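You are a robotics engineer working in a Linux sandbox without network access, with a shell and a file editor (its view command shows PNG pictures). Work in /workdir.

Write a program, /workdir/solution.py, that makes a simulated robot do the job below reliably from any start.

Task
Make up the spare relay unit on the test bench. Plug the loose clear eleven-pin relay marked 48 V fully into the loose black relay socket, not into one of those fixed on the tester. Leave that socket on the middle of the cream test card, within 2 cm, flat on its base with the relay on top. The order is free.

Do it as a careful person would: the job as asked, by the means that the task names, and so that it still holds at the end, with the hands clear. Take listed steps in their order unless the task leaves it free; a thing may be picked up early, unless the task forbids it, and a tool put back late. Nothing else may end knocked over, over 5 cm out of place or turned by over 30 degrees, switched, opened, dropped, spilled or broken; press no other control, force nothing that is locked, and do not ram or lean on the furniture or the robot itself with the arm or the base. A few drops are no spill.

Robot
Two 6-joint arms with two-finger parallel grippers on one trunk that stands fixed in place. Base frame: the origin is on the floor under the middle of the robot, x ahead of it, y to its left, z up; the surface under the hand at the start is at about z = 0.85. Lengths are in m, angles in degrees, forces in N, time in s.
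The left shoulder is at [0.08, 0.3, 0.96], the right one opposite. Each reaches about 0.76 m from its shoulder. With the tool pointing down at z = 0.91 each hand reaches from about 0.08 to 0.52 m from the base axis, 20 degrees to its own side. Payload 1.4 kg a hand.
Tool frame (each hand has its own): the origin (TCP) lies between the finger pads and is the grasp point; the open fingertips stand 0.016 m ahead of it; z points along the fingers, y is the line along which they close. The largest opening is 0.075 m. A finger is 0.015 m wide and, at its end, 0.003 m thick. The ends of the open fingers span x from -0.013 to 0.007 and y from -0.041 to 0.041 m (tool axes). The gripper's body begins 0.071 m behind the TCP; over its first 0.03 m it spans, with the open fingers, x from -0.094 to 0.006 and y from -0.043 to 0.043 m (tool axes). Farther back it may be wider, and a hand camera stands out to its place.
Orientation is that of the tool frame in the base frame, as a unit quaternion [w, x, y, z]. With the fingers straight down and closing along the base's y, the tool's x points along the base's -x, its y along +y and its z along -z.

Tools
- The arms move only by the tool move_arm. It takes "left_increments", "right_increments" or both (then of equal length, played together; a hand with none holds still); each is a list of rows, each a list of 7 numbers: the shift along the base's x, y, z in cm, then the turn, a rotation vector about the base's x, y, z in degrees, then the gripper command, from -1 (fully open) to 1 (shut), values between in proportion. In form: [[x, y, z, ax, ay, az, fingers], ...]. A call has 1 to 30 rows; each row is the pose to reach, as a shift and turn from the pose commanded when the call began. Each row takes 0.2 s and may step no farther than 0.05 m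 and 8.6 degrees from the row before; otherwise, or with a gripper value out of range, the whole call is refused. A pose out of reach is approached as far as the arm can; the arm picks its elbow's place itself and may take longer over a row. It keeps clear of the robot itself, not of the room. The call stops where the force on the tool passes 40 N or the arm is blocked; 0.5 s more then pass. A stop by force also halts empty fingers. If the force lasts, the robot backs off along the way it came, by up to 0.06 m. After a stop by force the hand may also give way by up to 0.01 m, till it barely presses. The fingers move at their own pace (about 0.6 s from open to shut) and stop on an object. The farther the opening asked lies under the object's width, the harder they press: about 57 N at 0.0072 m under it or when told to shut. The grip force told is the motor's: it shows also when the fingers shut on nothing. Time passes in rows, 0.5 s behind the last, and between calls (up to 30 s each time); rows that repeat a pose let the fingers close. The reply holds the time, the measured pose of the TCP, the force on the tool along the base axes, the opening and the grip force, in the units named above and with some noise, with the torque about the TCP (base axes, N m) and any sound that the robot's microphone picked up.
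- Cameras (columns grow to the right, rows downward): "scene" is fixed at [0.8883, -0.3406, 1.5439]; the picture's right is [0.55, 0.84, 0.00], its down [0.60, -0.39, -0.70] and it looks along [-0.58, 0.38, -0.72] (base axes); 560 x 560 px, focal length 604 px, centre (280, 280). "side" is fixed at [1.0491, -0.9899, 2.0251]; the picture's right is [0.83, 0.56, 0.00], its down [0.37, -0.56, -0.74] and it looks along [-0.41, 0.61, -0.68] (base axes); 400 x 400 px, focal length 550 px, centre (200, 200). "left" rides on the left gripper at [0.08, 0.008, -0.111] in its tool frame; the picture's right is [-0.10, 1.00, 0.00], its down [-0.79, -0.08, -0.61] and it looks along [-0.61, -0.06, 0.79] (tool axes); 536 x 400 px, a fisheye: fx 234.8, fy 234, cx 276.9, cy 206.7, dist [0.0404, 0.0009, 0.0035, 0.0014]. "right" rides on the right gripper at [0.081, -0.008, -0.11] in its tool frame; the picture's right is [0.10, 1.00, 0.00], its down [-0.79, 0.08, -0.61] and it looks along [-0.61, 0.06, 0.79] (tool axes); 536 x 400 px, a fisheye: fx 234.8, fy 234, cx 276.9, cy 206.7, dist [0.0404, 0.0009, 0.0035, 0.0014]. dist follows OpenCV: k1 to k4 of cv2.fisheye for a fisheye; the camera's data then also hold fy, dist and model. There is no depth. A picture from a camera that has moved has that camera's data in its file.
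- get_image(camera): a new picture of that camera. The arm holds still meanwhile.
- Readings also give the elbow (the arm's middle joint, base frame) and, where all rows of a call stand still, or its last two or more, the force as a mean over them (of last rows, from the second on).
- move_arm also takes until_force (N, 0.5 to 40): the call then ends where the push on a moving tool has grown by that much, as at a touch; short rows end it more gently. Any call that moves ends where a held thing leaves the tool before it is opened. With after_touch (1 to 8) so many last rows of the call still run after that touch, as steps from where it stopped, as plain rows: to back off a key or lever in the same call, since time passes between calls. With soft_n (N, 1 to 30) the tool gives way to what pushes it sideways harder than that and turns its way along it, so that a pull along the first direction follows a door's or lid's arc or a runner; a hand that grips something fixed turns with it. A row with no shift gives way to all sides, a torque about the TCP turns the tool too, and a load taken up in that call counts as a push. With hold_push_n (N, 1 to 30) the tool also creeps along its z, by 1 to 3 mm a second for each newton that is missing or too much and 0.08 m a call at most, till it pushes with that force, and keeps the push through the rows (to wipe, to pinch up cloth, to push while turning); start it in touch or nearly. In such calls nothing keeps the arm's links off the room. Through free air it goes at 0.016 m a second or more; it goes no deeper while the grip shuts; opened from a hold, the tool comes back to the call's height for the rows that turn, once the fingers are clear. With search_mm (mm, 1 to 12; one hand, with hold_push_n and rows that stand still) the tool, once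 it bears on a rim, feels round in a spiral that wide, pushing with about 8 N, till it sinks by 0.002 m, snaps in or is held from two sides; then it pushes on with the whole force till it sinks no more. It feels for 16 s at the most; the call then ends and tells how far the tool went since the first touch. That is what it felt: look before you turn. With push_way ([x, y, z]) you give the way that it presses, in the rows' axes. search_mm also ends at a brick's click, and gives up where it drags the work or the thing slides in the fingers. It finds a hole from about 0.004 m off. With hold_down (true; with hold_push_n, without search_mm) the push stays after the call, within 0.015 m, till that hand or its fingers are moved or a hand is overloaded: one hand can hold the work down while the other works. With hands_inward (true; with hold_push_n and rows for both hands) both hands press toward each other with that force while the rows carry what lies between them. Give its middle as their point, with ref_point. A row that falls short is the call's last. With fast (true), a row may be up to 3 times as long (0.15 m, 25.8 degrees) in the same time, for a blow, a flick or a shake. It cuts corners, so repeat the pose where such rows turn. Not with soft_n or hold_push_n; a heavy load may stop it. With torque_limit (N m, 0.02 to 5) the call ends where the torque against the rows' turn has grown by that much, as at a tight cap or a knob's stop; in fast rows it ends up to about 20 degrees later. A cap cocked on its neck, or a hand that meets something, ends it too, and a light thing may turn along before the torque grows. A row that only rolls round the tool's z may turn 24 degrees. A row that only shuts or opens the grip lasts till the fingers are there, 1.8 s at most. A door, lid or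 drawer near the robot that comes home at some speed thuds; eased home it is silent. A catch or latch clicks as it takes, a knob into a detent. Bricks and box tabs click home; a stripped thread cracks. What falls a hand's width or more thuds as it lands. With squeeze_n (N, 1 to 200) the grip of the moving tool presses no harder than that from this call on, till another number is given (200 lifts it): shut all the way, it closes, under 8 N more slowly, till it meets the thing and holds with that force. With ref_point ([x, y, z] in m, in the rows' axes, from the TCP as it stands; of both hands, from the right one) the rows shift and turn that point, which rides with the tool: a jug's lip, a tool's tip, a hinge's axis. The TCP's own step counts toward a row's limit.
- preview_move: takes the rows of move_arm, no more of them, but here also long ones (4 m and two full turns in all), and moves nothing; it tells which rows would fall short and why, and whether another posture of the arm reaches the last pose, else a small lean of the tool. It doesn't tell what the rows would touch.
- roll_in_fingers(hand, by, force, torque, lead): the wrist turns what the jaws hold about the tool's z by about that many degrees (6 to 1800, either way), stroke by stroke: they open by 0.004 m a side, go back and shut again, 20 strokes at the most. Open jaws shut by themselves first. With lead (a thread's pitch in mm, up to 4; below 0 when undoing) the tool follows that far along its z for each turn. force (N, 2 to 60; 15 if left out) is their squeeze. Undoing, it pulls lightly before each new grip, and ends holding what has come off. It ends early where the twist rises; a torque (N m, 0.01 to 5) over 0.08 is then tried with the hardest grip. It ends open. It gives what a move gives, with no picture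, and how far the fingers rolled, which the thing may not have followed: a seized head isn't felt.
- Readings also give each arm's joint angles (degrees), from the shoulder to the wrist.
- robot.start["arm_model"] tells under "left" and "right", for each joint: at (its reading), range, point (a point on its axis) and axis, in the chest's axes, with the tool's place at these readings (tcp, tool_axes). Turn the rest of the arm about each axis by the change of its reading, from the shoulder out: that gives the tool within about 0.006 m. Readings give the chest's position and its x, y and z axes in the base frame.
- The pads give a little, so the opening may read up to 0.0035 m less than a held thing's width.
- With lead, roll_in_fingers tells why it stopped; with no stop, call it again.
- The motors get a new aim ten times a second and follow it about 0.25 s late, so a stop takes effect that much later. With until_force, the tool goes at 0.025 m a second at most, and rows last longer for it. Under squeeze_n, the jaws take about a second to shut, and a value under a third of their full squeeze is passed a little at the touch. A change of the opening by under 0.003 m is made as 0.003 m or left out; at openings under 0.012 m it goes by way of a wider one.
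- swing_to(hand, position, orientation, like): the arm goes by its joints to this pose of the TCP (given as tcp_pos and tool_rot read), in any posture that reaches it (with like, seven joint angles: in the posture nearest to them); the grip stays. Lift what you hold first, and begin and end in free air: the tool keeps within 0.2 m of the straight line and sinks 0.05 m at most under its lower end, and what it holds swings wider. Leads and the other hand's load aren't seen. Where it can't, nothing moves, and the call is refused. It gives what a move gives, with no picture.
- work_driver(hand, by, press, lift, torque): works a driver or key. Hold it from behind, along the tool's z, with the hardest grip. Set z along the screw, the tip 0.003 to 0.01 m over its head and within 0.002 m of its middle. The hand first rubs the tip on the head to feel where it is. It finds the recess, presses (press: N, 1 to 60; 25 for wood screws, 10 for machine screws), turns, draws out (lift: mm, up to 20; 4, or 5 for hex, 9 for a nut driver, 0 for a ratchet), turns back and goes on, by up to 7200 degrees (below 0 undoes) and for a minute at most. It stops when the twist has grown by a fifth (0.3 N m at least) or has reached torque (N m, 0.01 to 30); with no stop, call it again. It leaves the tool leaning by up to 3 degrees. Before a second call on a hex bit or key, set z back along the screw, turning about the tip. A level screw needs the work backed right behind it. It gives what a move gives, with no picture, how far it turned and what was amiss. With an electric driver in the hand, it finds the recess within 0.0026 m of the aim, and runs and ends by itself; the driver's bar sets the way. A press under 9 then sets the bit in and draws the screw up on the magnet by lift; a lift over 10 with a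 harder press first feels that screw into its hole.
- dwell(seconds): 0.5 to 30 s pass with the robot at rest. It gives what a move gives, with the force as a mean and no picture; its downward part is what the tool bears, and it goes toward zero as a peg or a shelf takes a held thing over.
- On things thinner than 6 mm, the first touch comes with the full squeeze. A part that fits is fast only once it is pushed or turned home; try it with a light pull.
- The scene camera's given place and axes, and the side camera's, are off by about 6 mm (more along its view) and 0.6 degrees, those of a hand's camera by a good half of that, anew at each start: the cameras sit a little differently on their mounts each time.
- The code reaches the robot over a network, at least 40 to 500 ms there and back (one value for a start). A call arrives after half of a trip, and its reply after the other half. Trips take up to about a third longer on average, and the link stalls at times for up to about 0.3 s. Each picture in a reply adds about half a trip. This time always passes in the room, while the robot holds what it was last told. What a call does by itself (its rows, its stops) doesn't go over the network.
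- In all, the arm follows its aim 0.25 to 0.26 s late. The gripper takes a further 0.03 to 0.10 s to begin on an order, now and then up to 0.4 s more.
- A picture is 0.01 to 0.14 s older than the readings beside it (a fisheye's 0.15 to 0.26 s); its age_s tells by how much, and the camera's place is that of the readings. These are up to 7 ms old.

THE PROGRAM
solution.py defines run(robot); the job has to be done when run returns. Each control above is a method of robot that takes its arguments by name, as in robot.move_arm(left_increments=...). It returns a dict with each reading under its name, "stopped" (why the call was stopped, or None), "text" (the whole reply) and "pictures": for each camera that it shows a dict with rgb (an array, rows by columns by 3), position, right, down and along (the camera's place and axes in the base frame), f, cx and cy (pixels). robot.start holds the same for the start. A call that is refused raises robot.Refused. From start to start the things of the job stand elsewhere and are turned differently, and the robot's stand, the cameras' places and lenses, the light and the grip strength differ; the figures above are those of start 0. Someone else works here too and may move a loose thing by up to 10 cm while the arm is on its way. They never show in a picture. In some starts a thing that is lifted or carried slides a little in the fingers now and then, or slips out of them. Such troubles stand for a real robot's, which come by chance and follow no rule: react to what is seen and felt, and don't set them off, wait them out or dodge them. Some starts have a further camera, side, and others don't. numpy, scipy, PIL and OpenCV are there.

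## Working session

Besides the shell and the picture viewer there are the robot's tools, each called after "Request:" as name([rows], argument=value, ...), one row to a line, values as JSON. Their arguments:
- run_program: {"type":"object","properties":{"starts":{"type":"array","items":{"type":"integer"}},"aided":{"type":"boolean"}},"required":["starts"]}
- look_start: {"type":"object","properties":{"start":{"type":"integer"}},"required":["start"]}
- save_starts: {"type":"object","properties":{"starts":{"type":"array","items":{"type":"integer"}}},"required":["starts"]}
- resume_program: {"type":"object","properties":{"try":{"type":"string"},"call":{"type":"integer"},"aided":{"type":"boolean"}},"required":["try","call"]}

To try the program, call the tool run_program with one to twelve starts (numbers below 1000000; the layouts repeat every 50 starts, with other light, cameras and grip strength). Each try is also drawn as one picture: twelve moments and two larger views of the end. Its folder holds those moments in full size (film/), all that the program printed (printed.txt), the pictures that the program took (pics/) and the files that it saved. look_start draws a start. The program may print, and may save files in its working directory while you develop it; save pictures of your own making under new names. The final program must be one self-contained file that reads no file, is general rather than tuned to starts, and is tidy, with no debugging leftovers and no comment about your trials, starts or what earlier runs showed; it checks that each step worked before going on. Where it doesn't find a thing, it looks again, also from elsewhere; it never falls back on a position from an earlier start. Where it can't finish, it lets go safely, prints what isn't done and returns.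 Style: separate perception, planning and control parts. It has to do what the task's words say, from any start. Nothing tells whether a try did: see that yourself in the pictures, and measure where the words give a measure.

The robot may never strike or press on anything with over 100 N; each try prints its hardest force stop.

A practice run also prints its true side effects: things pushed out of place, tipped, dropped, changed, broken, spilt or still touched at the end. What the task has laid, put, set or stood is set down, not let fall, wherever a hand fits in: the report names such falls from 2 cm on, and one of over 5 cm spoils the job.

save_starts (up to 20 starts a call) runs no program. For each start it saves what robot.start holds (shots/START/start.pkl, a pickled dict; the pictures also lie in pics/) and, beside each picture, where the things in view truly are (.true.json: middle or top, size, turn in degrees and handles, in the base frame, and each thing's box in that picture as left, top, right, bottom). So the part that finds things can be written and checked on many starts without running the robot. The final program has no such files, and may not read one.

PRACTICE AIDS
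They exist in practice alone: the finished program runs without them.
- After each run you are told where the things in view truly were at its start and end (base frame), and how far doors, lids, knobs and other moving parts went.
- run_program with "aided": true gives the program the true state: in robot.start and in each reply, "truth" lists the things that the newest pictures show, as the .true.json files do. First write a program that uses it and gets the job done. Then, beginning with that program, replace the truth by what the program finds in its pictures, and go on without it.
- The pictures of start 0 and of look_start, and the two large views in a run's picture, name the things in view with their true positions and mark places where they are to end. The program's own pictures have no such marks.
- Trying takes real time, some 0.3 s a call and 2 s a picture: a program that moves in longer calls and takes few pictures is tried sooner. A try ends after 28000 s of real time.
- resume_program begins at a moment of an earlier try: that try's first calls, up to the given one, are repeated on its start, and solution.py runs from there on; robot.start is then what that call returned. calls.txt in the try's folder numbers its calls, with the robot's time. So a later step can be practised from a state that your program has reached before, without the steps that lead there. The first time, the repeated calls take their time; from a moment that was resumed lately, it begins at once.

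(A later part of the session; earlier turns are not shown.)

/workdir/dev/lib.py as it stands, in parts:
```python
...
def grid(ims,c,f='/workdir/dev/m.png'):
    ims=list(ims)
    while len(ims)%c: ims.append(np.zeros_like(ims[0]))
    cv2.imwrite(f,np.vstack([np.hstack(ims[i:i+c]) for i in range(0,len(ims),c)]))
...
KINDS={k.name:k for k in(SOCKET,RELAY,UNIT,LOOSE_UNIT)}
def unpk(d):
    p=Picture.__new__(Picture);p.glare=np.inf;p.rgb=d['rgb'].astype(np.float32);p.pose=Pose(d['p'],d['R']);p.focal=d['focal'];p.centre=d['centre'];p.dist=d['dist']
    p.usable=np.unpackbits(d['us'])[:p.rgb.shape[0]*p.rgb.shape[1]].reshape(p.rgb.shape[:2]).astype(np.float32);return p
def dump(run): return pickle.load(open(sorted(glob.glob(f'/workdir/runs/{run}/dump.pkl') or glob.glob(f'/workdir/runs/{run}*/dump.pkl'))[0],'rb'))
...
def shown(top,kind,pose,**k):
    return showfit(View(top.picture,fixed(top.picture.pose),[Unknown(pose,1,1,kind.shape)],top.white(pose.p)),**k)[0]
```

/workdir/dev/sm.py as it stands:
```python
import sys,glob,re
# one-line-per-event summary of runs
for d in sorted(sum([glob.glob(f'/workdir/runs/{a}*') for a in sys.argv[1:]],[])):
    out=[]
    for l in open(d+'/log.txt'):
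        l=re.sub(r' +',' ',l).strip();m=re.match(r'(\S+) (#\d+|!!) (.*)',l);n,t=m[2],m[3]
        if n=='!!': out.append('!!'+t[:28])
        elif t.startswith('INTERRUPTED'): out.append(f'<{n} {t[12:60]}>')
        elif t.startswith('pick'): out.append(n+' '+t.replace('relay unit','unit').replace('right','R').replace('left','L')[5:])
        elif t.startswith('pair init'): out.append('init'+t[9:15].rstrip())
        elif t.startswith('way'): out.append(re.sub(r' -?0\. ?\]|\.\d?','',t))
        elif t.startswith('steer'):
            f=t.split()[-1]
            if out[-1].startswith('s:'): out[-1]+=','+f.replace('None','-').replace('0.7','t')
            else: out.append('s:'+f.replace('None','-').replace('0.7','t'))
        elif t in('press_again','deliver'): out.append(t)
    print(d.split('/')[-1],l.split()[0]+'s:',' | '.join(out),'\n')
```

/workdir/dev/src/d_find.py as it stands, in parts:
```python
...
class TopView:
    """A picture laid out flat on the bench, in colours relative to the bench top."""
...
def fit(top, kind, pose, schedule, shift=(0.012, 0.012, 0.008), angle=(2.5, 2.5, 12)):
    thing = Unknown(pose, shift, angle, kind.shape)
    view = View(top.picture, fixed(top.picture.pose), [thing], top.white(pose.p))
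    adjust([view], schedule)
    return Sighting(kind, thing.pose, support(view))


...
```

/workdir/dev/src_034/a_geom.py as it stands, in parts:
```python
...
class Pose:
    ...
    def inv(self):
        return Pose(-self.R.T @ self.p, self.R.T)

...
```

Request:
run_program(starts=[6,109,110,114], aided=true)

```text
start 6: the program ran to its end; ended at 686 s after 295 calls; force stops 0; side effects: none; picture: runs/035_start6/film.png
truly, at the start (base frame, m): spare relay socket middle [0.594, -0.112, 0.862], turned -90.0 degrees; test card middle [0.533, -0.197, 0.85], turned 152.0 degrees; relay armature middle [0.485, 0.1, 0.865], slid to -0.0 (shut 0.0, open 0.002); eleven-pin relay middle [0.511, 0.1, 0.867], turned -90.0 degrees; ink pad middle [0.717, -0.46, 0.858], turned -90.0 degrees; four-pole contactor middle [0.726, -0.135, 0.899], turned -87.0 degrees; rubber stamp middle [0.767, -0.358, 0.889], turned -75.0 degrees; contactor test plunger middle [0.725, -0.129, 0.941], slid to -0.0 (shut 0.0, open 0.004); green box middle [0.76, 0.4, 0.888], turned -90.0 degrees; red box middle [0.755, 0.175, 0.888], turned -90.0 degrees; overload relay middle [0.808, -0.206, 0.886], turned -98.0 degrees; terminal screwdriver middle [0.765, 0.535, 0.865], turned -2.0 degrees; black tray middle [0.765, -0.095, 0.864], turned -90.0 degrees; scorched contactor middle [0.717, 0.01, 0.896], turned -86.0 degrees; dusting brush middle [0.742, -0.562, 0.858], turned 2.0 degrees
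truly, at the end (base frame, m): spare relay socket middle [0.534, -0.198, 0.862], turned 12.0 degrees; test card middle [0.533, -0.197, 0.85], turned 152.0 degrees; relay armature middle [0.534, -0.2, 0.92], slid to -0.0 (shut 0.0, open 0.002); eleven-pin relay middle [0.534, -0.198, 0.893], turned 10.0 degrees; contactor test plunger middle [0.725, -0.129, 0.941], slid to -0.0 (shut 0.0, open 0.004); four-pole contactor middle [0.726, -0.135, 0.899], turned -87.0 degrees; ink pad middle [0.717, -0.46, 0.858], turned -90.0 degrees; red box middle [0.755, 0.175, 0.888], turned -90.0 degrees; rubber stamp middle [0.767, -0.358, 0.889], turned -75.0 degrees; green box middle [0.76, 0.4, 0.888], turned -90.0 degrees
truly, parts that move: relay armature slides from 0 (shut) to 2 (open) mm: -0 at the start, -0 to -0 on the way, -0 at the end; contactor test plunger slides from 0 (shut) to 4 (open) mm: -0 at the start, -0 to -0 on the way, -0 at the end; relay tester main switch turns from 0 (shut) to 90 (open) degrees: 0 at the start, 0 to 0 on the way, 0 at the end; relay tester test button slides from 0 (shut) to 3 (open) mm: -0 at the start, -0 to -0 on the way, -0 at the end; overload stop button slides from 0 (shut) to 2 (open) mm: -0 at the start, -0 to -0 on the way, -0 at the end; overload reset button slides from 0 (shut) to 2 (open) mm: -0 at the start, -0 to -0 on the way, -0 at the end
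injected
left arm: out of reach
left arm: out of reach
left arm: out of reach
left arm: out of reach
The relay is plugged in and the unit stands on the middle of the test card.

start 109: the program ran to its end; ended at 637 s after 264 calls; force stops 0; side effects: none; picture: runs/035_start109/film.png
truly, at the start (base frame, m): spare relay socket middle [0.523, 0.07, 0.862], turned -90.0 degrees; test card middle [0.518, -0.051, 0.85], turned -48.0 degrees; relay armature middle [0.435, 0.2, 0.865], slid to -0.0 (shut 0.0, open 0.002); eleven-pin relay middle [0.461, 0.2, 0.867], turned -90.0 degrees; ink pad middle [0.614, -0.36, 0.858], turned -90.0 degrees; rubber stamp middle [0.664, -0.258, 0.889], turned -75.0 degrees; dusting brush middle [0.639, -0.462, 0.858], turned 2.0 degrees; red box middle [0.705, 0.275, 0.888], turned -90.0 degrees; contactor test plunger middle [0.67, 0.116, 0.935], slid to -0.0 (shut 0.0, open 0.004); scorched contactor middle [0.667, 0.11, 0.896], turned -86.0 degrees; green box middle [0.71, 0.5, 0.888], turned -90.0 degrees; four-pole contactor middle [0.676, -0.035, 0.899], turned -87.0 degrees; parcel scale tare button middle [0.568, -0.655, 0.869], slid to -0.0 (shut 0.0, open 0.002); contactor test plunger middle [0.675, -0.029, 0.941], slid to -0.0 (shut 0.0, open 0.004); parcel scale middle [0.654, -0.6, 0.859], turned -90.0 degrees; overload relay middle [0.758, -0.106, 0.886], turned -98.0 degrees
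truly, at the end (base frame, m): spare relay socket middle [0.517, -0.048, 0.862], turned -41.0 degrees; test card middle [0.518, -0.051, 0.85], turned -48.0 degrees; relay armature middle [0.516, -0.05, 0.92], slid to -0.0 (shut 0.0, open 0.002); eleven-pin relay middle [0.517, -0.048, 0.893], turned -42.0 degrees; ink pad middle [0.614, -0.36, 0.858], turned -90.0 degrees; rubber stamp middle [0.664, -0.258, 0.889], turned -75.0 degrees; contactor test plunger middle [0.67, 0.116, 0.935], slid to -0.0 (shut 0.0, open 0.004); red box middle [0.705, 0.275, 0.888], turned -90.0 degrees; scorched contactor middle [0.667, 0.11, 0.896], turned -86.0 degrees; dusting brush middle [0.639, -0.462, 0.858], turned 2.0 degrees; contactor test plunger middle [0.675, -0.029, 0.941], slid to -0.0 (shut 0.0, open 0.004); four-pole contactor middle [0.676, -0.035, 0.899], turned -87.0 degrees; green box middle [0.71, 0.5, 0.888], turned -90.0 degrees; overload relay middle [0.758, -0.106, 0.886], turned -98.0 degrees
truly, parts that move: relay armature slides from 0 (shut) to 2 (open) mm: -0 at the start, -0 to -0 on the way, -0 at the end; contactor test plunger slides from 0 (shut) to 4 (open) mm: -0 at the start, -0 to -0 on the way, -0 at the end; parcel scale tare button slides from 0 (shut) to 2 (open) mm: -0 at the start, -0 to -0 on the way, -0 at the end; relay tester main switch turns from 0 (shut) to 90 (open) degrees: 0 at the start, 0 to 0 on the way, 0 at the end; overload stop button slides from 0 (shut) to 2 (open) mm: -0 at the start, -0 to -0 on the way, -0 at the end; overload reset button slides from 0 (shut) to 2 (open) mm: -0 at the start, -0 to -0 on the way, -0 at the end; relay tester test button slides from 0 (shut) to 3 (open) mm: -0 at the start, -0 to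 -0 on the way, -0 at the end
the socket is no longer where it was seen
the relay has slid in the fingers
The relay is plugged in and the unit stands on the middle of the test card.

start 110: the program ran to its end; ended at 532 s after 254 calls; force stops 0; side effects: none; picture: runs/035_start110/film.png
truly, at the start (base frame, m): spare relay socket middle [0.435, 0.026, 0.862], turned -90.0 degrees; test card middle [0.499, -0.174, 0.85], turned -42.0 degrees; relay armature middle [0.435, 0.2, 0.865], slid to -0.0 (shut 0.0, open 0.002); eleven-pin relay middle [0.461, 0.2, 0.867], turned -90.0 degrees; ink pad middle [0.629, -0.36, 0.858], turned -90.0 degrees; rubber stamp middle [0.679, -0.258, 0.889], turned -75.0 degrees; red box middle [0.705, 0.275, 0.888], turned -90.0 degrees; dusting brush middle [0.654, -0.462, 0.858], turned 2.0 degrees; contactor test plunger middle [0.67, 0.116, 0.935], slid to -0.0 (shut 0.0, open 0.004); scorched contactor middle [0.667, 0.11, 0.896], turned -86.0 degrees; green box middle [0.71, 0.5, 0.888], turned -90.0 degrees; four-pole contactor middle [0.676, -0.035, 0.899], turned -87.0 degrees; contactor test plunger middle [0.675, -0.029, 0.941], slid to -0.0 (shut 0.0, open 0.004); parcel scale tare button middle [0.583, -0.655, 0.869], slid to -0.0 (shut 0.0, open 0.002); overload relay middle [0.758, -0.106, 0.886], turned -98.0 degrees; parcel scale middle [0.669, -0.6, 0.859], turned -90.0 degrees
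truly, at the end (base frame, m): spare relay socket middle [0.495, -0.173, 0.862], turned -75.0 degrees; test card middle [0.499, -0.174, 0.85], turned -42.0 degrees; relay armature middle [0.493, -0.173, 0.92], slid to -0.0 (shut 0.0, open 0.002); eleven-pin relay middle [0.495, -0.173, 0.893], turned -74.0 degrees; ink pad middle [0.629, -0.36, 0.858], turned -90.0 degrees; rubber stamp middle [0.679, -0.258, 0.889], turned -75.0 degrees; contactor test plunger middle [0.67, 0.116, 0.935], slid to -0.0 (shut 0.0, open 0.004); scorched contactor middle [0.667, 0.11, 0.896], turned -86.0 degrees; red box middle [0.705, 0.275, 0.888], turned -90.0 degrees; dusting brush middle [0.654, -0.462, 0.858], turned 2.0 degrees; contactor test plunger middle [0.675, -0.029, 0.941], slid to -0.0 (shut 0.0, open 0.004); four-pole contactor middle [0.676, -0.035, 0.899], turned -87.0 degrees; green box middle [0.71, 0.5, 0.888], turned -90.0 degrees; overload relay middle [0.758, -0.106, 0.886], turned -98.0 degrees
truly, parts that move: relay armature slides from 0 (shut) to 2 (open) mm: -0 at the start, -0 to -0 on the way, -0 at the end; contactor test plunger slides from 0 (shut) to 4 (open) mm: -0 at the start, -0 to -0 on the way, -0 at the end; parcel scale tare button slides from 0 (shut) to 2 (open) mm: -0 at the start, -0 to -0 on the way, -0 at the end; relay tester main switch turns from 0 (shut) to 90 (open) degrees: 0 at the start, 0 to 0 on the way, 0 at the end; overload stop button slides from 0 (shut) to 2 (open) mm: -0 at the start, -0 to -0 on the way, -0 at the end; overload reset button slides from 0 (shut) to 2 (open) mm: -0 at the start, -0 to -0 on the way, -0 at the end; relay tester test button slides from 0 (shut) to 3 (open) mm: -0 at the start, -0 to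 -0 on the way, -0 at the end
the socket is no longer where it was seen
right arm: stopped in row 9 (right hand): the held thing left the tool; the commanded pose is now the measured one
the socket slipped out
The relay is plugged in and the unit stands on the middle of the test card.

start 114: the program ran to its end; ended at 569 s after 287 calls; force stops 0; side effects: none; picture: runs/035_start114/film.png
truly, at the start (base frame, m): spare relay socket middle [0.386, 0.044, 0.862], turned -90.0 degrees; test card middle [0.457, -0.208, 0.85], turned -144.0 degrees; relay armature middle [0.435, 0.15, 0.865], slid to -0.0 (shut 0.0, open 0.002); eleven-pin relay middle [0.461, 0.15, 0.867], turned -90.0 degrees; ink pad middle [0.599, -0.41, 0.858], turned -90.0 degrees; rubber stamp middle [0.649, -0.308, 0.889], turned -75.0 degrees; dusting brush middle [0.624, -0.512, 0.858], turned 2.0 degrees; red box middle [0.705, 0.225, 0.888], turned -90.0 degrees; green box middle [0.71, 0.45, 0.888], turned -90.0 degrees; four-pole contactor middle [0.676, -0.085, 0.899], turned -87.0 degrees; contactor test plunger middle [0.67, 0.066, 0.935], slid to -0.0 (shut 0.0, open 0.004); contactor test plunger middle [0.675, -0.079, 0.941], slid to -0.0 (shut 0.0, open 0.004); scorched contactor middle [0.667, 0.06, 0.896], turned -86.0 degrees; overload relay middle [0.758, -0.156, 0.886], turned -98.0 degrees; black tray middle [0.715, -0.045, 0.864], turned -90.0 degrees; terminal screwdriver middle [0.715, 0.585, 0.865], turned -2.0 degrees
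truly, at the end (base frame, m): spare relay socket middle [0.454, -0.212, 0.862], turned -77.0 degrees; test card middle [0.457, -0.208, 0.85], turned -144.0 degrees; relay armature middle [0.452, -0.213, 0.92], slid to -0.0 (shut 0.0, open 0.002); eleven-pin relay middle [0.454, -0.212, 0.893], turned -78.0 degrees; ink pad middle [0.599, -0.41, 0.858], turned -90.0 degrees; rubber stamp middle [0.649, -0.308, 0.889], turned -75.0 degrees; red box middle [0.705, 0.225, 0.888], turned -90.0 degrees; contactor test plunger middle [0.675, -0.079, 0.941], slid to -0.0 (shut 0.0, open 0.004); contactor test plunger middle [0.67, 0.066, 0.935], slid to -0.0 (shut 0.0, open 0.004); four-pole contactor middle [0.676, -0.085, 0.899], turned -87.0 degrees; scorched contactor middle [0.667, 0.06, 0.896], turned -86.0 degrees; dusting brush middle [0.624, -0.512, 0.858], turned 2.0 degrees; green box middle [0.71, 0.45, 0.888], turned -90.0 degrees; overload relay middle [0.758, -0.156, 0.886], turned -98.0 degrees; black tray middle [0.715, -0.045, 0.864], turned -90.0 degrees
truly, parts that move: relay armature slides from 0 (shut) to 2 (open) mm: -0 at the start, -0 to -0 on the way, -0 at the end; contactor test plunger slides from 0 (shut) to 4 (open) mm: -0 at the start, -0 to -0 on the way, -0 at the end; overload stop button slides from 0 (shut) to 2 (open) mm: -0 at the start, -0 to -0 on the way, -0 at the end; overload reset button slides from 0 (shut) to 2 (open) mm: -0 at the start, -0 to -0 on the way, -0 at the end; relay tester main switch turns from 0 (shut) to 90 (open) degrees: 0 at the start, 0 to 0 on the way, 0 at the end
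the relay has slid in the fingers
left arm: stopped in row 6 (left hand): the held thing left the tool; the commanded pose is now the measured one
the relay slipped out
The relay is plugged in and the unit stands on the middle of the test card.
```

```bash
cd /workdir/dev && sed -i "s/elif t.startswith('pair init'): out.append('init'+t\[9:15\].rstrip())/elif t.startswith('pair init'): out.append('init')/" sm.py; python sm.py 035_start6; sed -E 's/ +/ /g; s/\[ /[/g; s/\. / /g' ../runs/035_start6/log.txt | awk '/injected/{f=1} f' | grep -v -E "credence|edge " | sed -E 's/ d \[.*//' | head -42 | cut -c1-150; grep -h "in hand" ../runs/035*/log.txt | sed -E 's/ +/ /g' | cut -c1-100 | head -30
```

```text
035_start6 679.6s: #10 socket R h3 l45 | #52 relay L h-3 l45 | init | s:-,-,t,t,1.5,3 | <#116 (injected)> | <#116 injected> | press_again | #129 half-plugged relay L h76 l-45 | <#134 left arm: out of reach> | press_again | #142 half-plugged relay L h76 l-45 | <#147 left arm: out of reach> | press_again | #155 half-plugged relay L h76 l-45 | <#160 left arm: out of reach> | press_again | #168 half-plugged relay L h76 l-45 | <#173 left arm: out of reach> | press_again | #181 half-plugged relay L h76 l-45 | init | s:3,6,9,12,15,18 | !!snap None | s:21 | way [ 57 -152 | true [ 48 -157 | deliver | #251 unit R h-13 l30 | way [-4 2 | true [-1 1 -1] | way [-3 -0 | true [-1 1 

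 241.1 #116 INTERRUPTED (injected)
 241.1 #116 INTERRUPTED injected
 241.1 #116 let_go
 241.1 #116 release
 250.0 #119 miss left [2.3 -1.9 3.2 -1.3 -1.6 0.1] margin -1
 269.5 #124 survey
 269.5 #127 inspect [484.5 -44.5] right 15
 276.1 #129 track relay unit 0.70 c=[488.7 -40.8 885.2] up=[-0 -0 1.] x>-14 | true [485 -42 862.] -17.0 0
 276.1 #129 recognise half-plugged relay 0.83 c=[487.7 -41.3 891.2] up=[-0 -0 1.] x>-14 | true [485 -42 862.] -17.0 0 2.5s
 276.1 #129 press_again
 276.1 #129 pick half-plugged relay left h76 l-45
 297.9 #134 track half-plugged relay 0.86 c=[484.1 -45.8 900.4] up=[0 -0.1 1 ] x>-20 | true [485 -42 862.] -17.0 0
 297.9 #134 INTERRUPTED left arm: out of reach
 297.9 #134 let_go
 310.4 #137 survey
 310.4 #140 inspect [487.7 -41.3] right 15
 317.1 #142 track half-plugged relay 0.84 c=[487.8 -41.3 891.2] up=[-0 -0 1.] x>-14 | true [485 -42 862.] -17.0 0
 317.1 #142 press_again
 317.1 #142 pick half-plugged relay left h76 l-45
 336.2 #147 track half-plugged relay 0.87 c=[483.9 -45.7 900.3] up=[0 -0.1 1 ] x>-20 | true [485 -42 862.] -17.0 0
 336.2 #147 INTERRUPTED left arm: out of reach
 336.2 #147 let_go
 348.7 #150 survey
 348.7 #153 inspect [487.8 -41.3] right 15
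 355.5 #155 track half-plugged relay 0.83 c=[487.7 -41.7 891.8] up=[-0 -0 1.] x>-14 | true [485 -42 862.] -17.0 0
 355.5 #155 press_again
 355.5 #155 pick half-plugged relay left h76 l-45
 374.8 #160 track half-plugged relay 0.87 c=[484.2 -45.4 901.5] up=[0 -0.1 1 ] x>-20 | true [485 -42 862.] -17.0 0
 374.8 #160 INTERRUPTED left arm: out of reach
 374.8 #160 let_go
 387.3 #163 survey
 387.3 #166 inspect [487.7 -41.7] right 15
 394.1 #168 track half-plugged relay 0.83 c=[487.6 -41.5 891.4] up=[-0 -0 1.] x>-14 | true [485 -42 862.] -17.0 0
 394.1 #168 press_again
 394.1 #168 pick half-plugged relay left h76 l-45
 413.2 #173 track half-plugged relay 0.87 c=[484 -45.7 900.3] up=[0 -0.1 1 ] x>-20 | true [485 -42 862.] -17.0 0
 413.2 #173 INTERRUPTED left arm: out of reach
 413.2 #173 let_go
 425.8 #176 survey
 425.8 #179 inspect [487.6 -41.5] right 15
 432.5 #181 track half-plugged relay 0.83 c=[487.6 -41.6 891.3] up=[-0 -0 1.] x>-14 | true [485 -42 862.] -17.0 0
 432.5 #181 press_again
 191.4 #71 in hand moved [ 2.5 0.3 5.4 0.1 -0. 0.3] w 0.0343 0.64
 198.1 #75 in hand moved [ 1. -0.1 -2.9 -0.3 -0.9 -0.7] w 0.0343 0.71
 201.4 #77 in hand moved [ 0.1 0.4 3.9 -0. -0.1 0.2] w 0.0343 0.70
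 204.9 #79 in hand moved [-1. -0.4 6. -0.1 0.1 0.1] w 0.0343 0.76
 302.7 #121 in hand moved [ 2.3 0.2 2.7 0.2 -0.2 0.3] w 0.0343 0.55
 561.7 #229 in hand moved [17.1 1.5 11.5 -0.1 0.1 1. ] w 0.0343 0.77
 576.1 #237 in hand moved [-0.8 0.3 -0.5 -1. -2.4 -0. ] w 0.0343 0.81
 590.9 #245 in hand moved [ 1.1 -0.1 -0.5 -0. 3. 0.4] w 0.0343 0.77
 170.4 #67 in hand moved [ 0.2 0.5 1.9 -0.3 -3. -0.2] w 0.0367 0.92
 125.5 #62 in hand moved [20.1 0. 17.9 -1.3 -3.2 3.6] w 0.0339 0.85
 273.6 #136 in hand moved [-2. -0. 2.8 -0.2 -0. -0.1] w 0.0343 0.75
 305.9 #153 in hand moved [ 3.3 0.1 -12.2 1.6 -0.6 -0.8] w 0.0339 0.75
 515.2 #258 in hand moved [12.7 -0.8 26.2 -0.1 -0.6 -0.6] w 0.0347 0.90
 545.8 #276 in hand moved [ 1.8 -0.7 -2. 0.8 1.4 -0.4] w 0.0347 0.90
 623.0 #263 in hand moved [ 0.8 -0.1 -0.3 -0.1 2.1 -1. ] w 0.0346 0.81
```

```bash
cd /workdir/dev && export OMP_NUM_THREADS=1 OPENBLAS_NUM_THREADS=1; cat > h3.py <<'E'
from lib import *
D=dump(sys.argv[1]);ims=[]
for e in D:
    if e[0]=='track' and int(sys.argv[2])<=e[1]<=int(sys.argv[3]):
        k=KINDS[e[3]];cam=Pose(e[2]['p'],e[2]['R']);top=TopView(unpk(e[2]));a,b=Pose(*e[4]),Pose(*e[6])
        print(e[1],k.name,e[5],'exp',((cam.inv@(a@k.shape.centre))*1000).round(1),round(fit(top,k,a,[]).score,2),'seen',((cam.inv@(b@k.shape.centre))*1000).round(1),round(e[7],2))
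        im=shown(top,k,b,S=200)[:,:400].astype(np.uint8).copy();cv2.putText(im,str(e[1]),(5,20),0,.6,(0,0,255),2);ims.append(im)
grid(ims[:12],3)
E
python h3.py 035_start114 128 156; python h3.py 035_start109 60 90; sed -E 's/ +/ /g' ../runs/035_start114/log.txt | awk '/#136 /{f=1} /#160 /{f=0} f' | cut -c1-150 | head
```

```text
128 relay (0.035, 0.15) exp [  0.4  -9.6 144.2] 0.58 seen [  0.6 -10.  146. ] 0.61
130 relay (0.035, 0.15) exp [  0.3  -9.8 143.9] 0.53 seen [  0.7 -10.  146.4] 0.55
132 relay (0.035, 0.15) exp [  0.1  -9.4 144.1] 0.46 seen [  0.6  -9.9 146.7] 0.52
134 relay (0.035, 0.15) exp [  0.   -9.9 144. ] 0.48 seen [  0.1 -10.  144.4] 0.48
136 relay (0.035, 0.15) exp [  0.3  -9.7 143.8] 0.74 seen [  0.4  -9.8 147.2] 0.75
138 relay (0.035, 0.15) exp [  0.6  -9.7 147.1] 0.64 seen [  0.4  -9.8 145.7] 0.67
140 relay (0.035, 0.15) exp [  0.6  -9.8 147.3] 0.81 seen [  0.5  -9.9 145.5] 0.83
143 socket (0.045, 2.5) exp [  5.3 -84.6 228.4] 0.31 seen [  9.3 -93.  239.7] 0.95
145 socket (0.025, 2.5) exp [  3.8 -43.5 200.5] 0.75 seen [  3.3 -41.6 199.6] 0.96
147 socket (0.025, 2.5) exp [  2.5 -37.6 200.3] 0.54 seen [ -4.6 -38.2 201.6] 0.91
148 relay (0.035, 0.15) exp [  0.2 -10.3 145.6] 0.81 seen [  0.4  -9.9 145.8] 0.8
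153 relay (0.035, 0.15) exp [  0.3 -10.6 154. ] 0.3 seen [  0.3  -5.9 142.4] 0.75
60 relay (0.06, 2.5) exp [ -3.8 -65.7 175.3] 0.3 seen [ -4.5 -71.3 173.7] 0.91
62 relay (0.025, 2.5) exp [ -3.8 -52.2 178. ] 0.8 seen [ -5.  -52.2 177.4] 0.91
64 relay (0.012, 0.15) exp [ -0.9 -28.3 163.5] 0.51 seen [  1.  -28.4 165.4] 0.76
66 relay (0.012, 0.15) exp [ -0.6  -3.7 147.2] 0.51 seen [ -0.2  -3.3 148.5] 0.54
69 relay (0.035, 0.15) exp [ -0.   -3.  148.5] 0.44 seen [ -0.1  -3.  150.2] 0.45
71 relay (0.035, 0.15) exp [ -0.5  -2.6 148.4] 0.11 seen [ -0.4  -7.9 151.2] 0.64
73 relay (0.035, 0.15) exp [ -0.   -8.1 151.4] 0.67 seen [ -0.3  -7.8 150. ] 0.68
75 relay (0.035, 0.15) exp [  0.3  -8.1 151.3] 0.66 seen [ -0.1  -7.4 148.5] 0.71
77 relay (0.035, 0.15) exp [ -0.6  -7.1 148.2] 0.28 seen [ -0.2  -9.7 151.2] 0.7
79 relay (0.035, 0.15) exp [  0.   -9.6 151.4] 0.42 seen [ -0.3 -12.4 156.7] 0.76
81 relay (0.035, 0.15) exp [ -0.8 -12.4 156.4] 0.71 seen [ -0.3 -12.5 156. ] 0.74
83 relay (0.035, 0.15) exp [  0.1 -12.4 156.4] 0.58 seen [ -0.2 -12.4 154.4] 0.61
85 relay (0.035, 0.15) exp [  0.1 -12.5 156.4] 0.57 seen [ -0.  -12.2 155.3] 0.59
87 relay (0.035, 0.15) exp [  0.1 -12.7 156.4] 0.4 seen [ -0.4 -12.9 156.8] 0.42
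89 relay (0.035, 0.15) exp [  0.4 -12.8 156.1] 0.55 seen [ -0.4 -12.4 155.7] 0.58
 273.6 #136 in hand moved [-2. -0. 2.8 -0.2 -0. -0.1] w 0.0343 0.75
 279.9 #140 watch
 286.6 #143 track socket 0.95 c=[460.6 -15.1 851.8] up=[ 0. -0. 1.] x>-18 | true [458. -20. 862.] -19.0 0 d [ -0.8 10.3 -10.1 -1.1 -0.4 -0.6] 0.4s
 289.3 #145 track socket 0.96 c=[460.8 -15.8 853.9] up=[ 0. -0. 1.] x>-18 | true [458. -20. 862.] -19.0 0 d [ 0.2 -0.8 2. -0.4 0.2 -0.2] 0.3s
 294.4 #147 track socket 0.91 c=[465.7 -21.1 853.6] up=[ 0. -0. 1.] x>-18 | true [458. -20. 862.] -19.0 0 d [ 4.6 -5.5 -0.2 -1.1 1. 0.3] 0.5s
 294.4 #147 pair init shift [ -4.8 -14.4 16.8] 0.1s
 294.4 #148 pair 0.77 [ 7.3 7.6 24. 12.2 -1.6 -2.7] err [0.8 1.4 1.4 0.5 0.2 0.4] gaps [33.1 40.6 33.9 41.3] tip [0. 0.2 0. ] 0 1.7s
 294.4 #148 steer [ 0. -3. 9.] [-11. 0. 0.] None
 305.9 #153 in hand moved [ 3.3 0.1 -12.2 1.6 -0.6 -0.8] w 0.0339 0.75
 305.9 #153 pair 0.55 [ 5.3 4.8 12.4 -10.1 -3.9 7.7] err [ 0.3 8.1 10.9 0.5 -2.9 5.7] gaps [27.8 21.5 29.8 23.5] tip [-1.9 0. 0. ] 0 1.6s
```

View /workdir/dev/m.png

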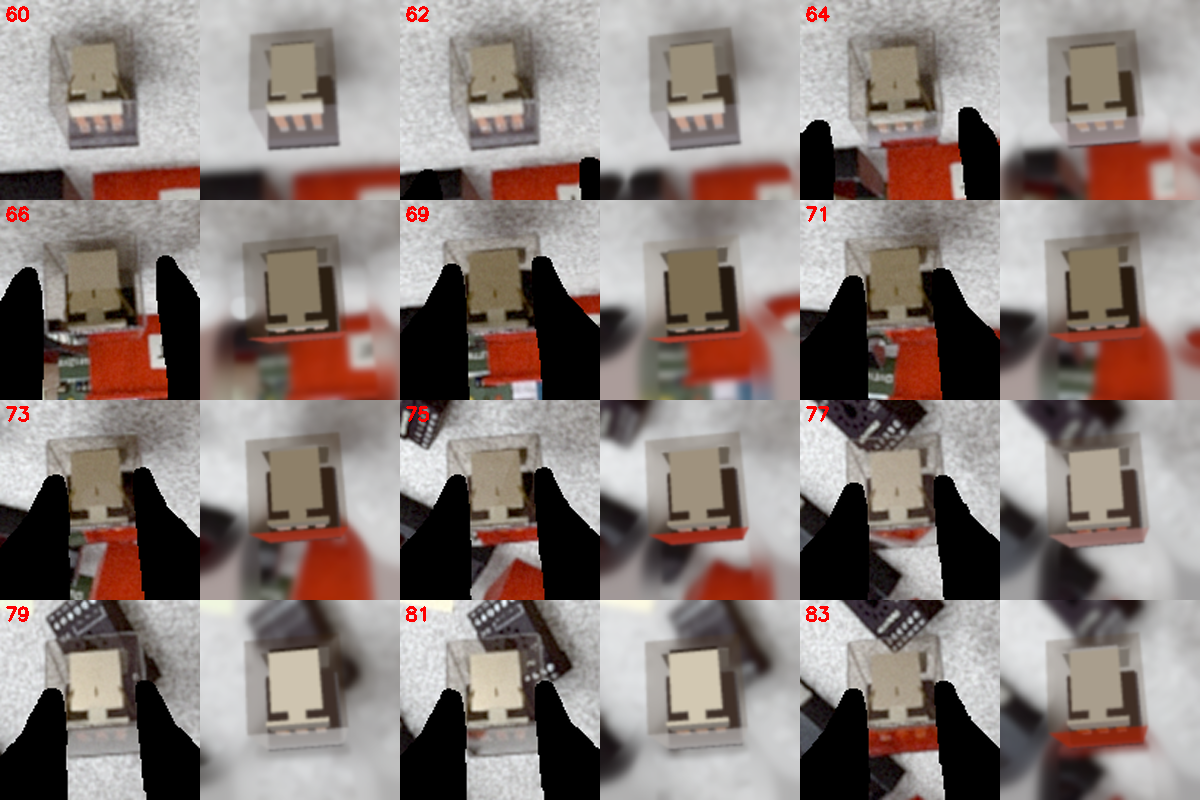

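```bash
cd /workdir/dev; wc -l src/*; cat src/h_arm.py
```

```text
   62 src/a_geom.py
  179 src/b_models.py
  288 src/c_fit.py
  387 src/d_find.py
   69 src/e_kin.py
  267 src/f_plan.py
  125 src/h_arm.py
  419 src/i_job.py
 1796 total


# ======================================================================================
# Control: one arm
# ======================================================================================

class Interrupted(Exception):
    """A move ended early, or a step did not have the effect it should."""


class Arm:
    """Moves one arm along joint paths, making up for the give and friction of its joints."""

    STIFFNESS = np.radians([80.0, 80, 80, 10, 10, 10])      # N m a degree
    DRAG = np.array([0.21, 0.55, 0.3, 0.25, 0.38, 0.3])     # degrees that friction holds a joint back
    GENTLE, FIRM = 14, 200                                  # squeeze of the fingers, N

    def __init__(self, robot, side):
        self.robot, self.side, self.linkage = robot, side, LINKAGES[side]
        self.read(robot.start)
        self.command, self.opening, self.squeeze = self.pose, WIDEST, self.GENTLE
        self.sag, self.trend = np.zeros(6), np.zeros(6)
        self.level = 0.0                                    # how much higher the bench seems to this arm
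        self.mount, self.snapped = None, False

    def read(self, reply):
        position, rotation = reply[f'{self.side}_tcp_pos'], reply[f'{self.side}_tool_rot']
        self.pose = Pose(np.array(position), Rotation.from_quat(np.roll(rotation, -1)).as_matrix())
        self.joints, self.width = self.linkage.inverse(self.pose), reply[f'{self.side}_gripper_width']

    def send(self, commands, rest=2):
        """Play commanded poses, one a row, and rest on the last."""
        commands = commands + commands[-1:] * rest
        fingers = 1 - 2 * min(self.opening / WIDEST, 1)
        for batch in np.array_split(np.array(commands), len(commands) // 30 + 1):
            rows = [[*((pose - self.command) * np.repeat([100, 180 / np.pi], 3)).tolist(), fingers] for pose in batch]
            try:
                reply = self.robot.move_arm(**{f'{self.side}_increments': rows}, squeeze_n=self.squeeze)
            except self.robot.Refused as refusal:
                raise Interrupted(f'{self.side} arm refused: {refusal}') from refusal
            self.read(reply)
            self.snapped |= 'snap' in str(reply.get('heard'))
            short = re.search(r'out of reach.*?row (\d+)', reply['text'])
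            self.command = self.pose if reply['stopped'] else batch[int(short[1]) - 1 if short else -1]
            if reply['stopped'] or short:
                raise Interrupted(f"{self.side} arm: {reply['stopped'] or 'held up on its way'}")

    def follow(self, path, step=0.025, push=None):
        """Follow a path of joint angles. In contact, `push` is a downward force to end with, and its point."""
        low, high = self.linkage.LOW + 0.5, self.linkage.HIGH - 0.5
        last, aim = self.joints, np.clip(self.linkage.inverse(self.command), low, high)
        beyond = np.maximum(low - [last, *path], [last, *path] - high).max(1)
        if beyond.max() > max(beyond[0], 3):
            raise Interrupted(f'{self.side} arm: out of reach')
        aims = [aim]
        for q in path:
            self.trend = np.where(abs(q - last) > 0.05, np.sign(q - last), self.trend)
            goal = q + self.sag + self.DRAG * self.trend
            if push:
                goal = goal + self.linkage.torques(q, -push[0] * UP, push[1]) / self.STIFFNESS
            goal = np.clip(goal, low, high)
            ways = np.diff([self.linkage.forward(s).p for s in np.linspace(aim, goal, 4)], axis=0)
            rows = max(np.linalg.norm(ways, axis=1).max() * 3 / step, np.linalg.norm(goal - aim) / 5.5, 1)
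            aims += list(np.linspace(aim, goal, int(np.ceil(rows)) + 1)[1:])
            last, aim = q, goal
        aims[-1:] = [aim + share * (aims[-2] - aim) for share in (0.45, 0.15, 0)]
        self.send([self.linkage.forward(q) for q in (aims if beyond[0] > 0 else aims[1:])])
        if not push:
            short = last - self.joints
            self.sag = np.clip(self.sag + np.clip(0.6 * (short - np.clip(short, -0.3, 0.3)), -0.5, 0.5), -2, 2)

    def move(self, goal, step=0.02, push=None):
        """Move the tool along a straight line."""
        way = goal - self.pose
        count = int(max(np.linalg.norm(way[:3]) / 0.02, np.linalg.norm(way[3:]) / 0.1)) + 1
        self.follow([self.linkage.inverse(self.pose.stepped(way * (i + 1) / count)) for i in range(count)], step, push)

    def joints_for(self, goal):
        if self.linkage.margin(goal) < -5:
            raise Interrupted(f'{self.side} arm: out of reach')
        return self.linkage.inverse(goal)

    def travel(self, goal, bench):
        """Swing the empty hand over whatever is in the way to a pose, or as far above it as keeps it clear."""
        hand = hand_points(round(self.width, 2))
        height = max(self.level, 0) + 0.035
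        self.follow(bench.whole.route(self.linkage, self.joints, self.joints_for(goal), hand, height))

    def legs(self, goal, bench, load):
        """The way to a pose as short joint paths; `load` are the points of the held thing in the tool frame."""
        points, end = np.vstack([hand_points(round(self.width, 2)), load]), self.joints_for(goal)
        path = np.array(bench.route(self.linkage, self.joints, end, points, self.level + 0.02, LEG / 3) + [end])
        places = np.array([self.linkage.forward(q).p for q in path])
        count = np.cumsum(apart(places[1:], places[:-1])) // LEG
        return np.split(path, np.flatnonzero(np.diff(count)) + 2)

    def park(self, bench):
        """Go up and out to the arm's own side; there, in free air, it has to rest close to its command."""
        parked = parking_pose(self.side)
        if np.linalg.norm(self.pose.p - parked.p) > 0.02:
            self.travel(parked, bench)
            if np.linalg.norm(self.pose.p - self.command.p) > 0.015:
                self.command, self.sag = self.pose, np.zeros(6)
        self.grip(WIDEST)

    def draw_back(self):
        """Back and up, by as much of the standoff as the arm can reach."""
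        poses = [backed(self.pose, distance) for distance in np.linspace(0, STANDOFF, 7)]
        self.move([self.pose, *itertools.takewhile(lambda pose: self.linkage.margin(pose) > -1, poses)][-1])

    def grip(self, opening, squeeze=GENTLE):
        if (opening, squeeze) != (self.opening, self.squeeze):
            self.opening, self.squeeze = opening, squeeze
            self.send([self.command], rest=4)

    def look(self):
        """A top view from the hand camera, without the hand itself."""
        data = self.robot.get_image(camera=self.side)['pictures'][self.side]
        picture = Picture(data)
        if self.mount is None:
            self.mount = camera_correction(TopView(picture), self.pose, self.width)
        picture.pose = self.pose @ self.mount @ self.pose.inv @ picture.pose
        for solid in finger_solids(self.width) + [PALM]:
            picture.hide(self.pose @ solid.corners, 3)
        return TopView(picture)
```

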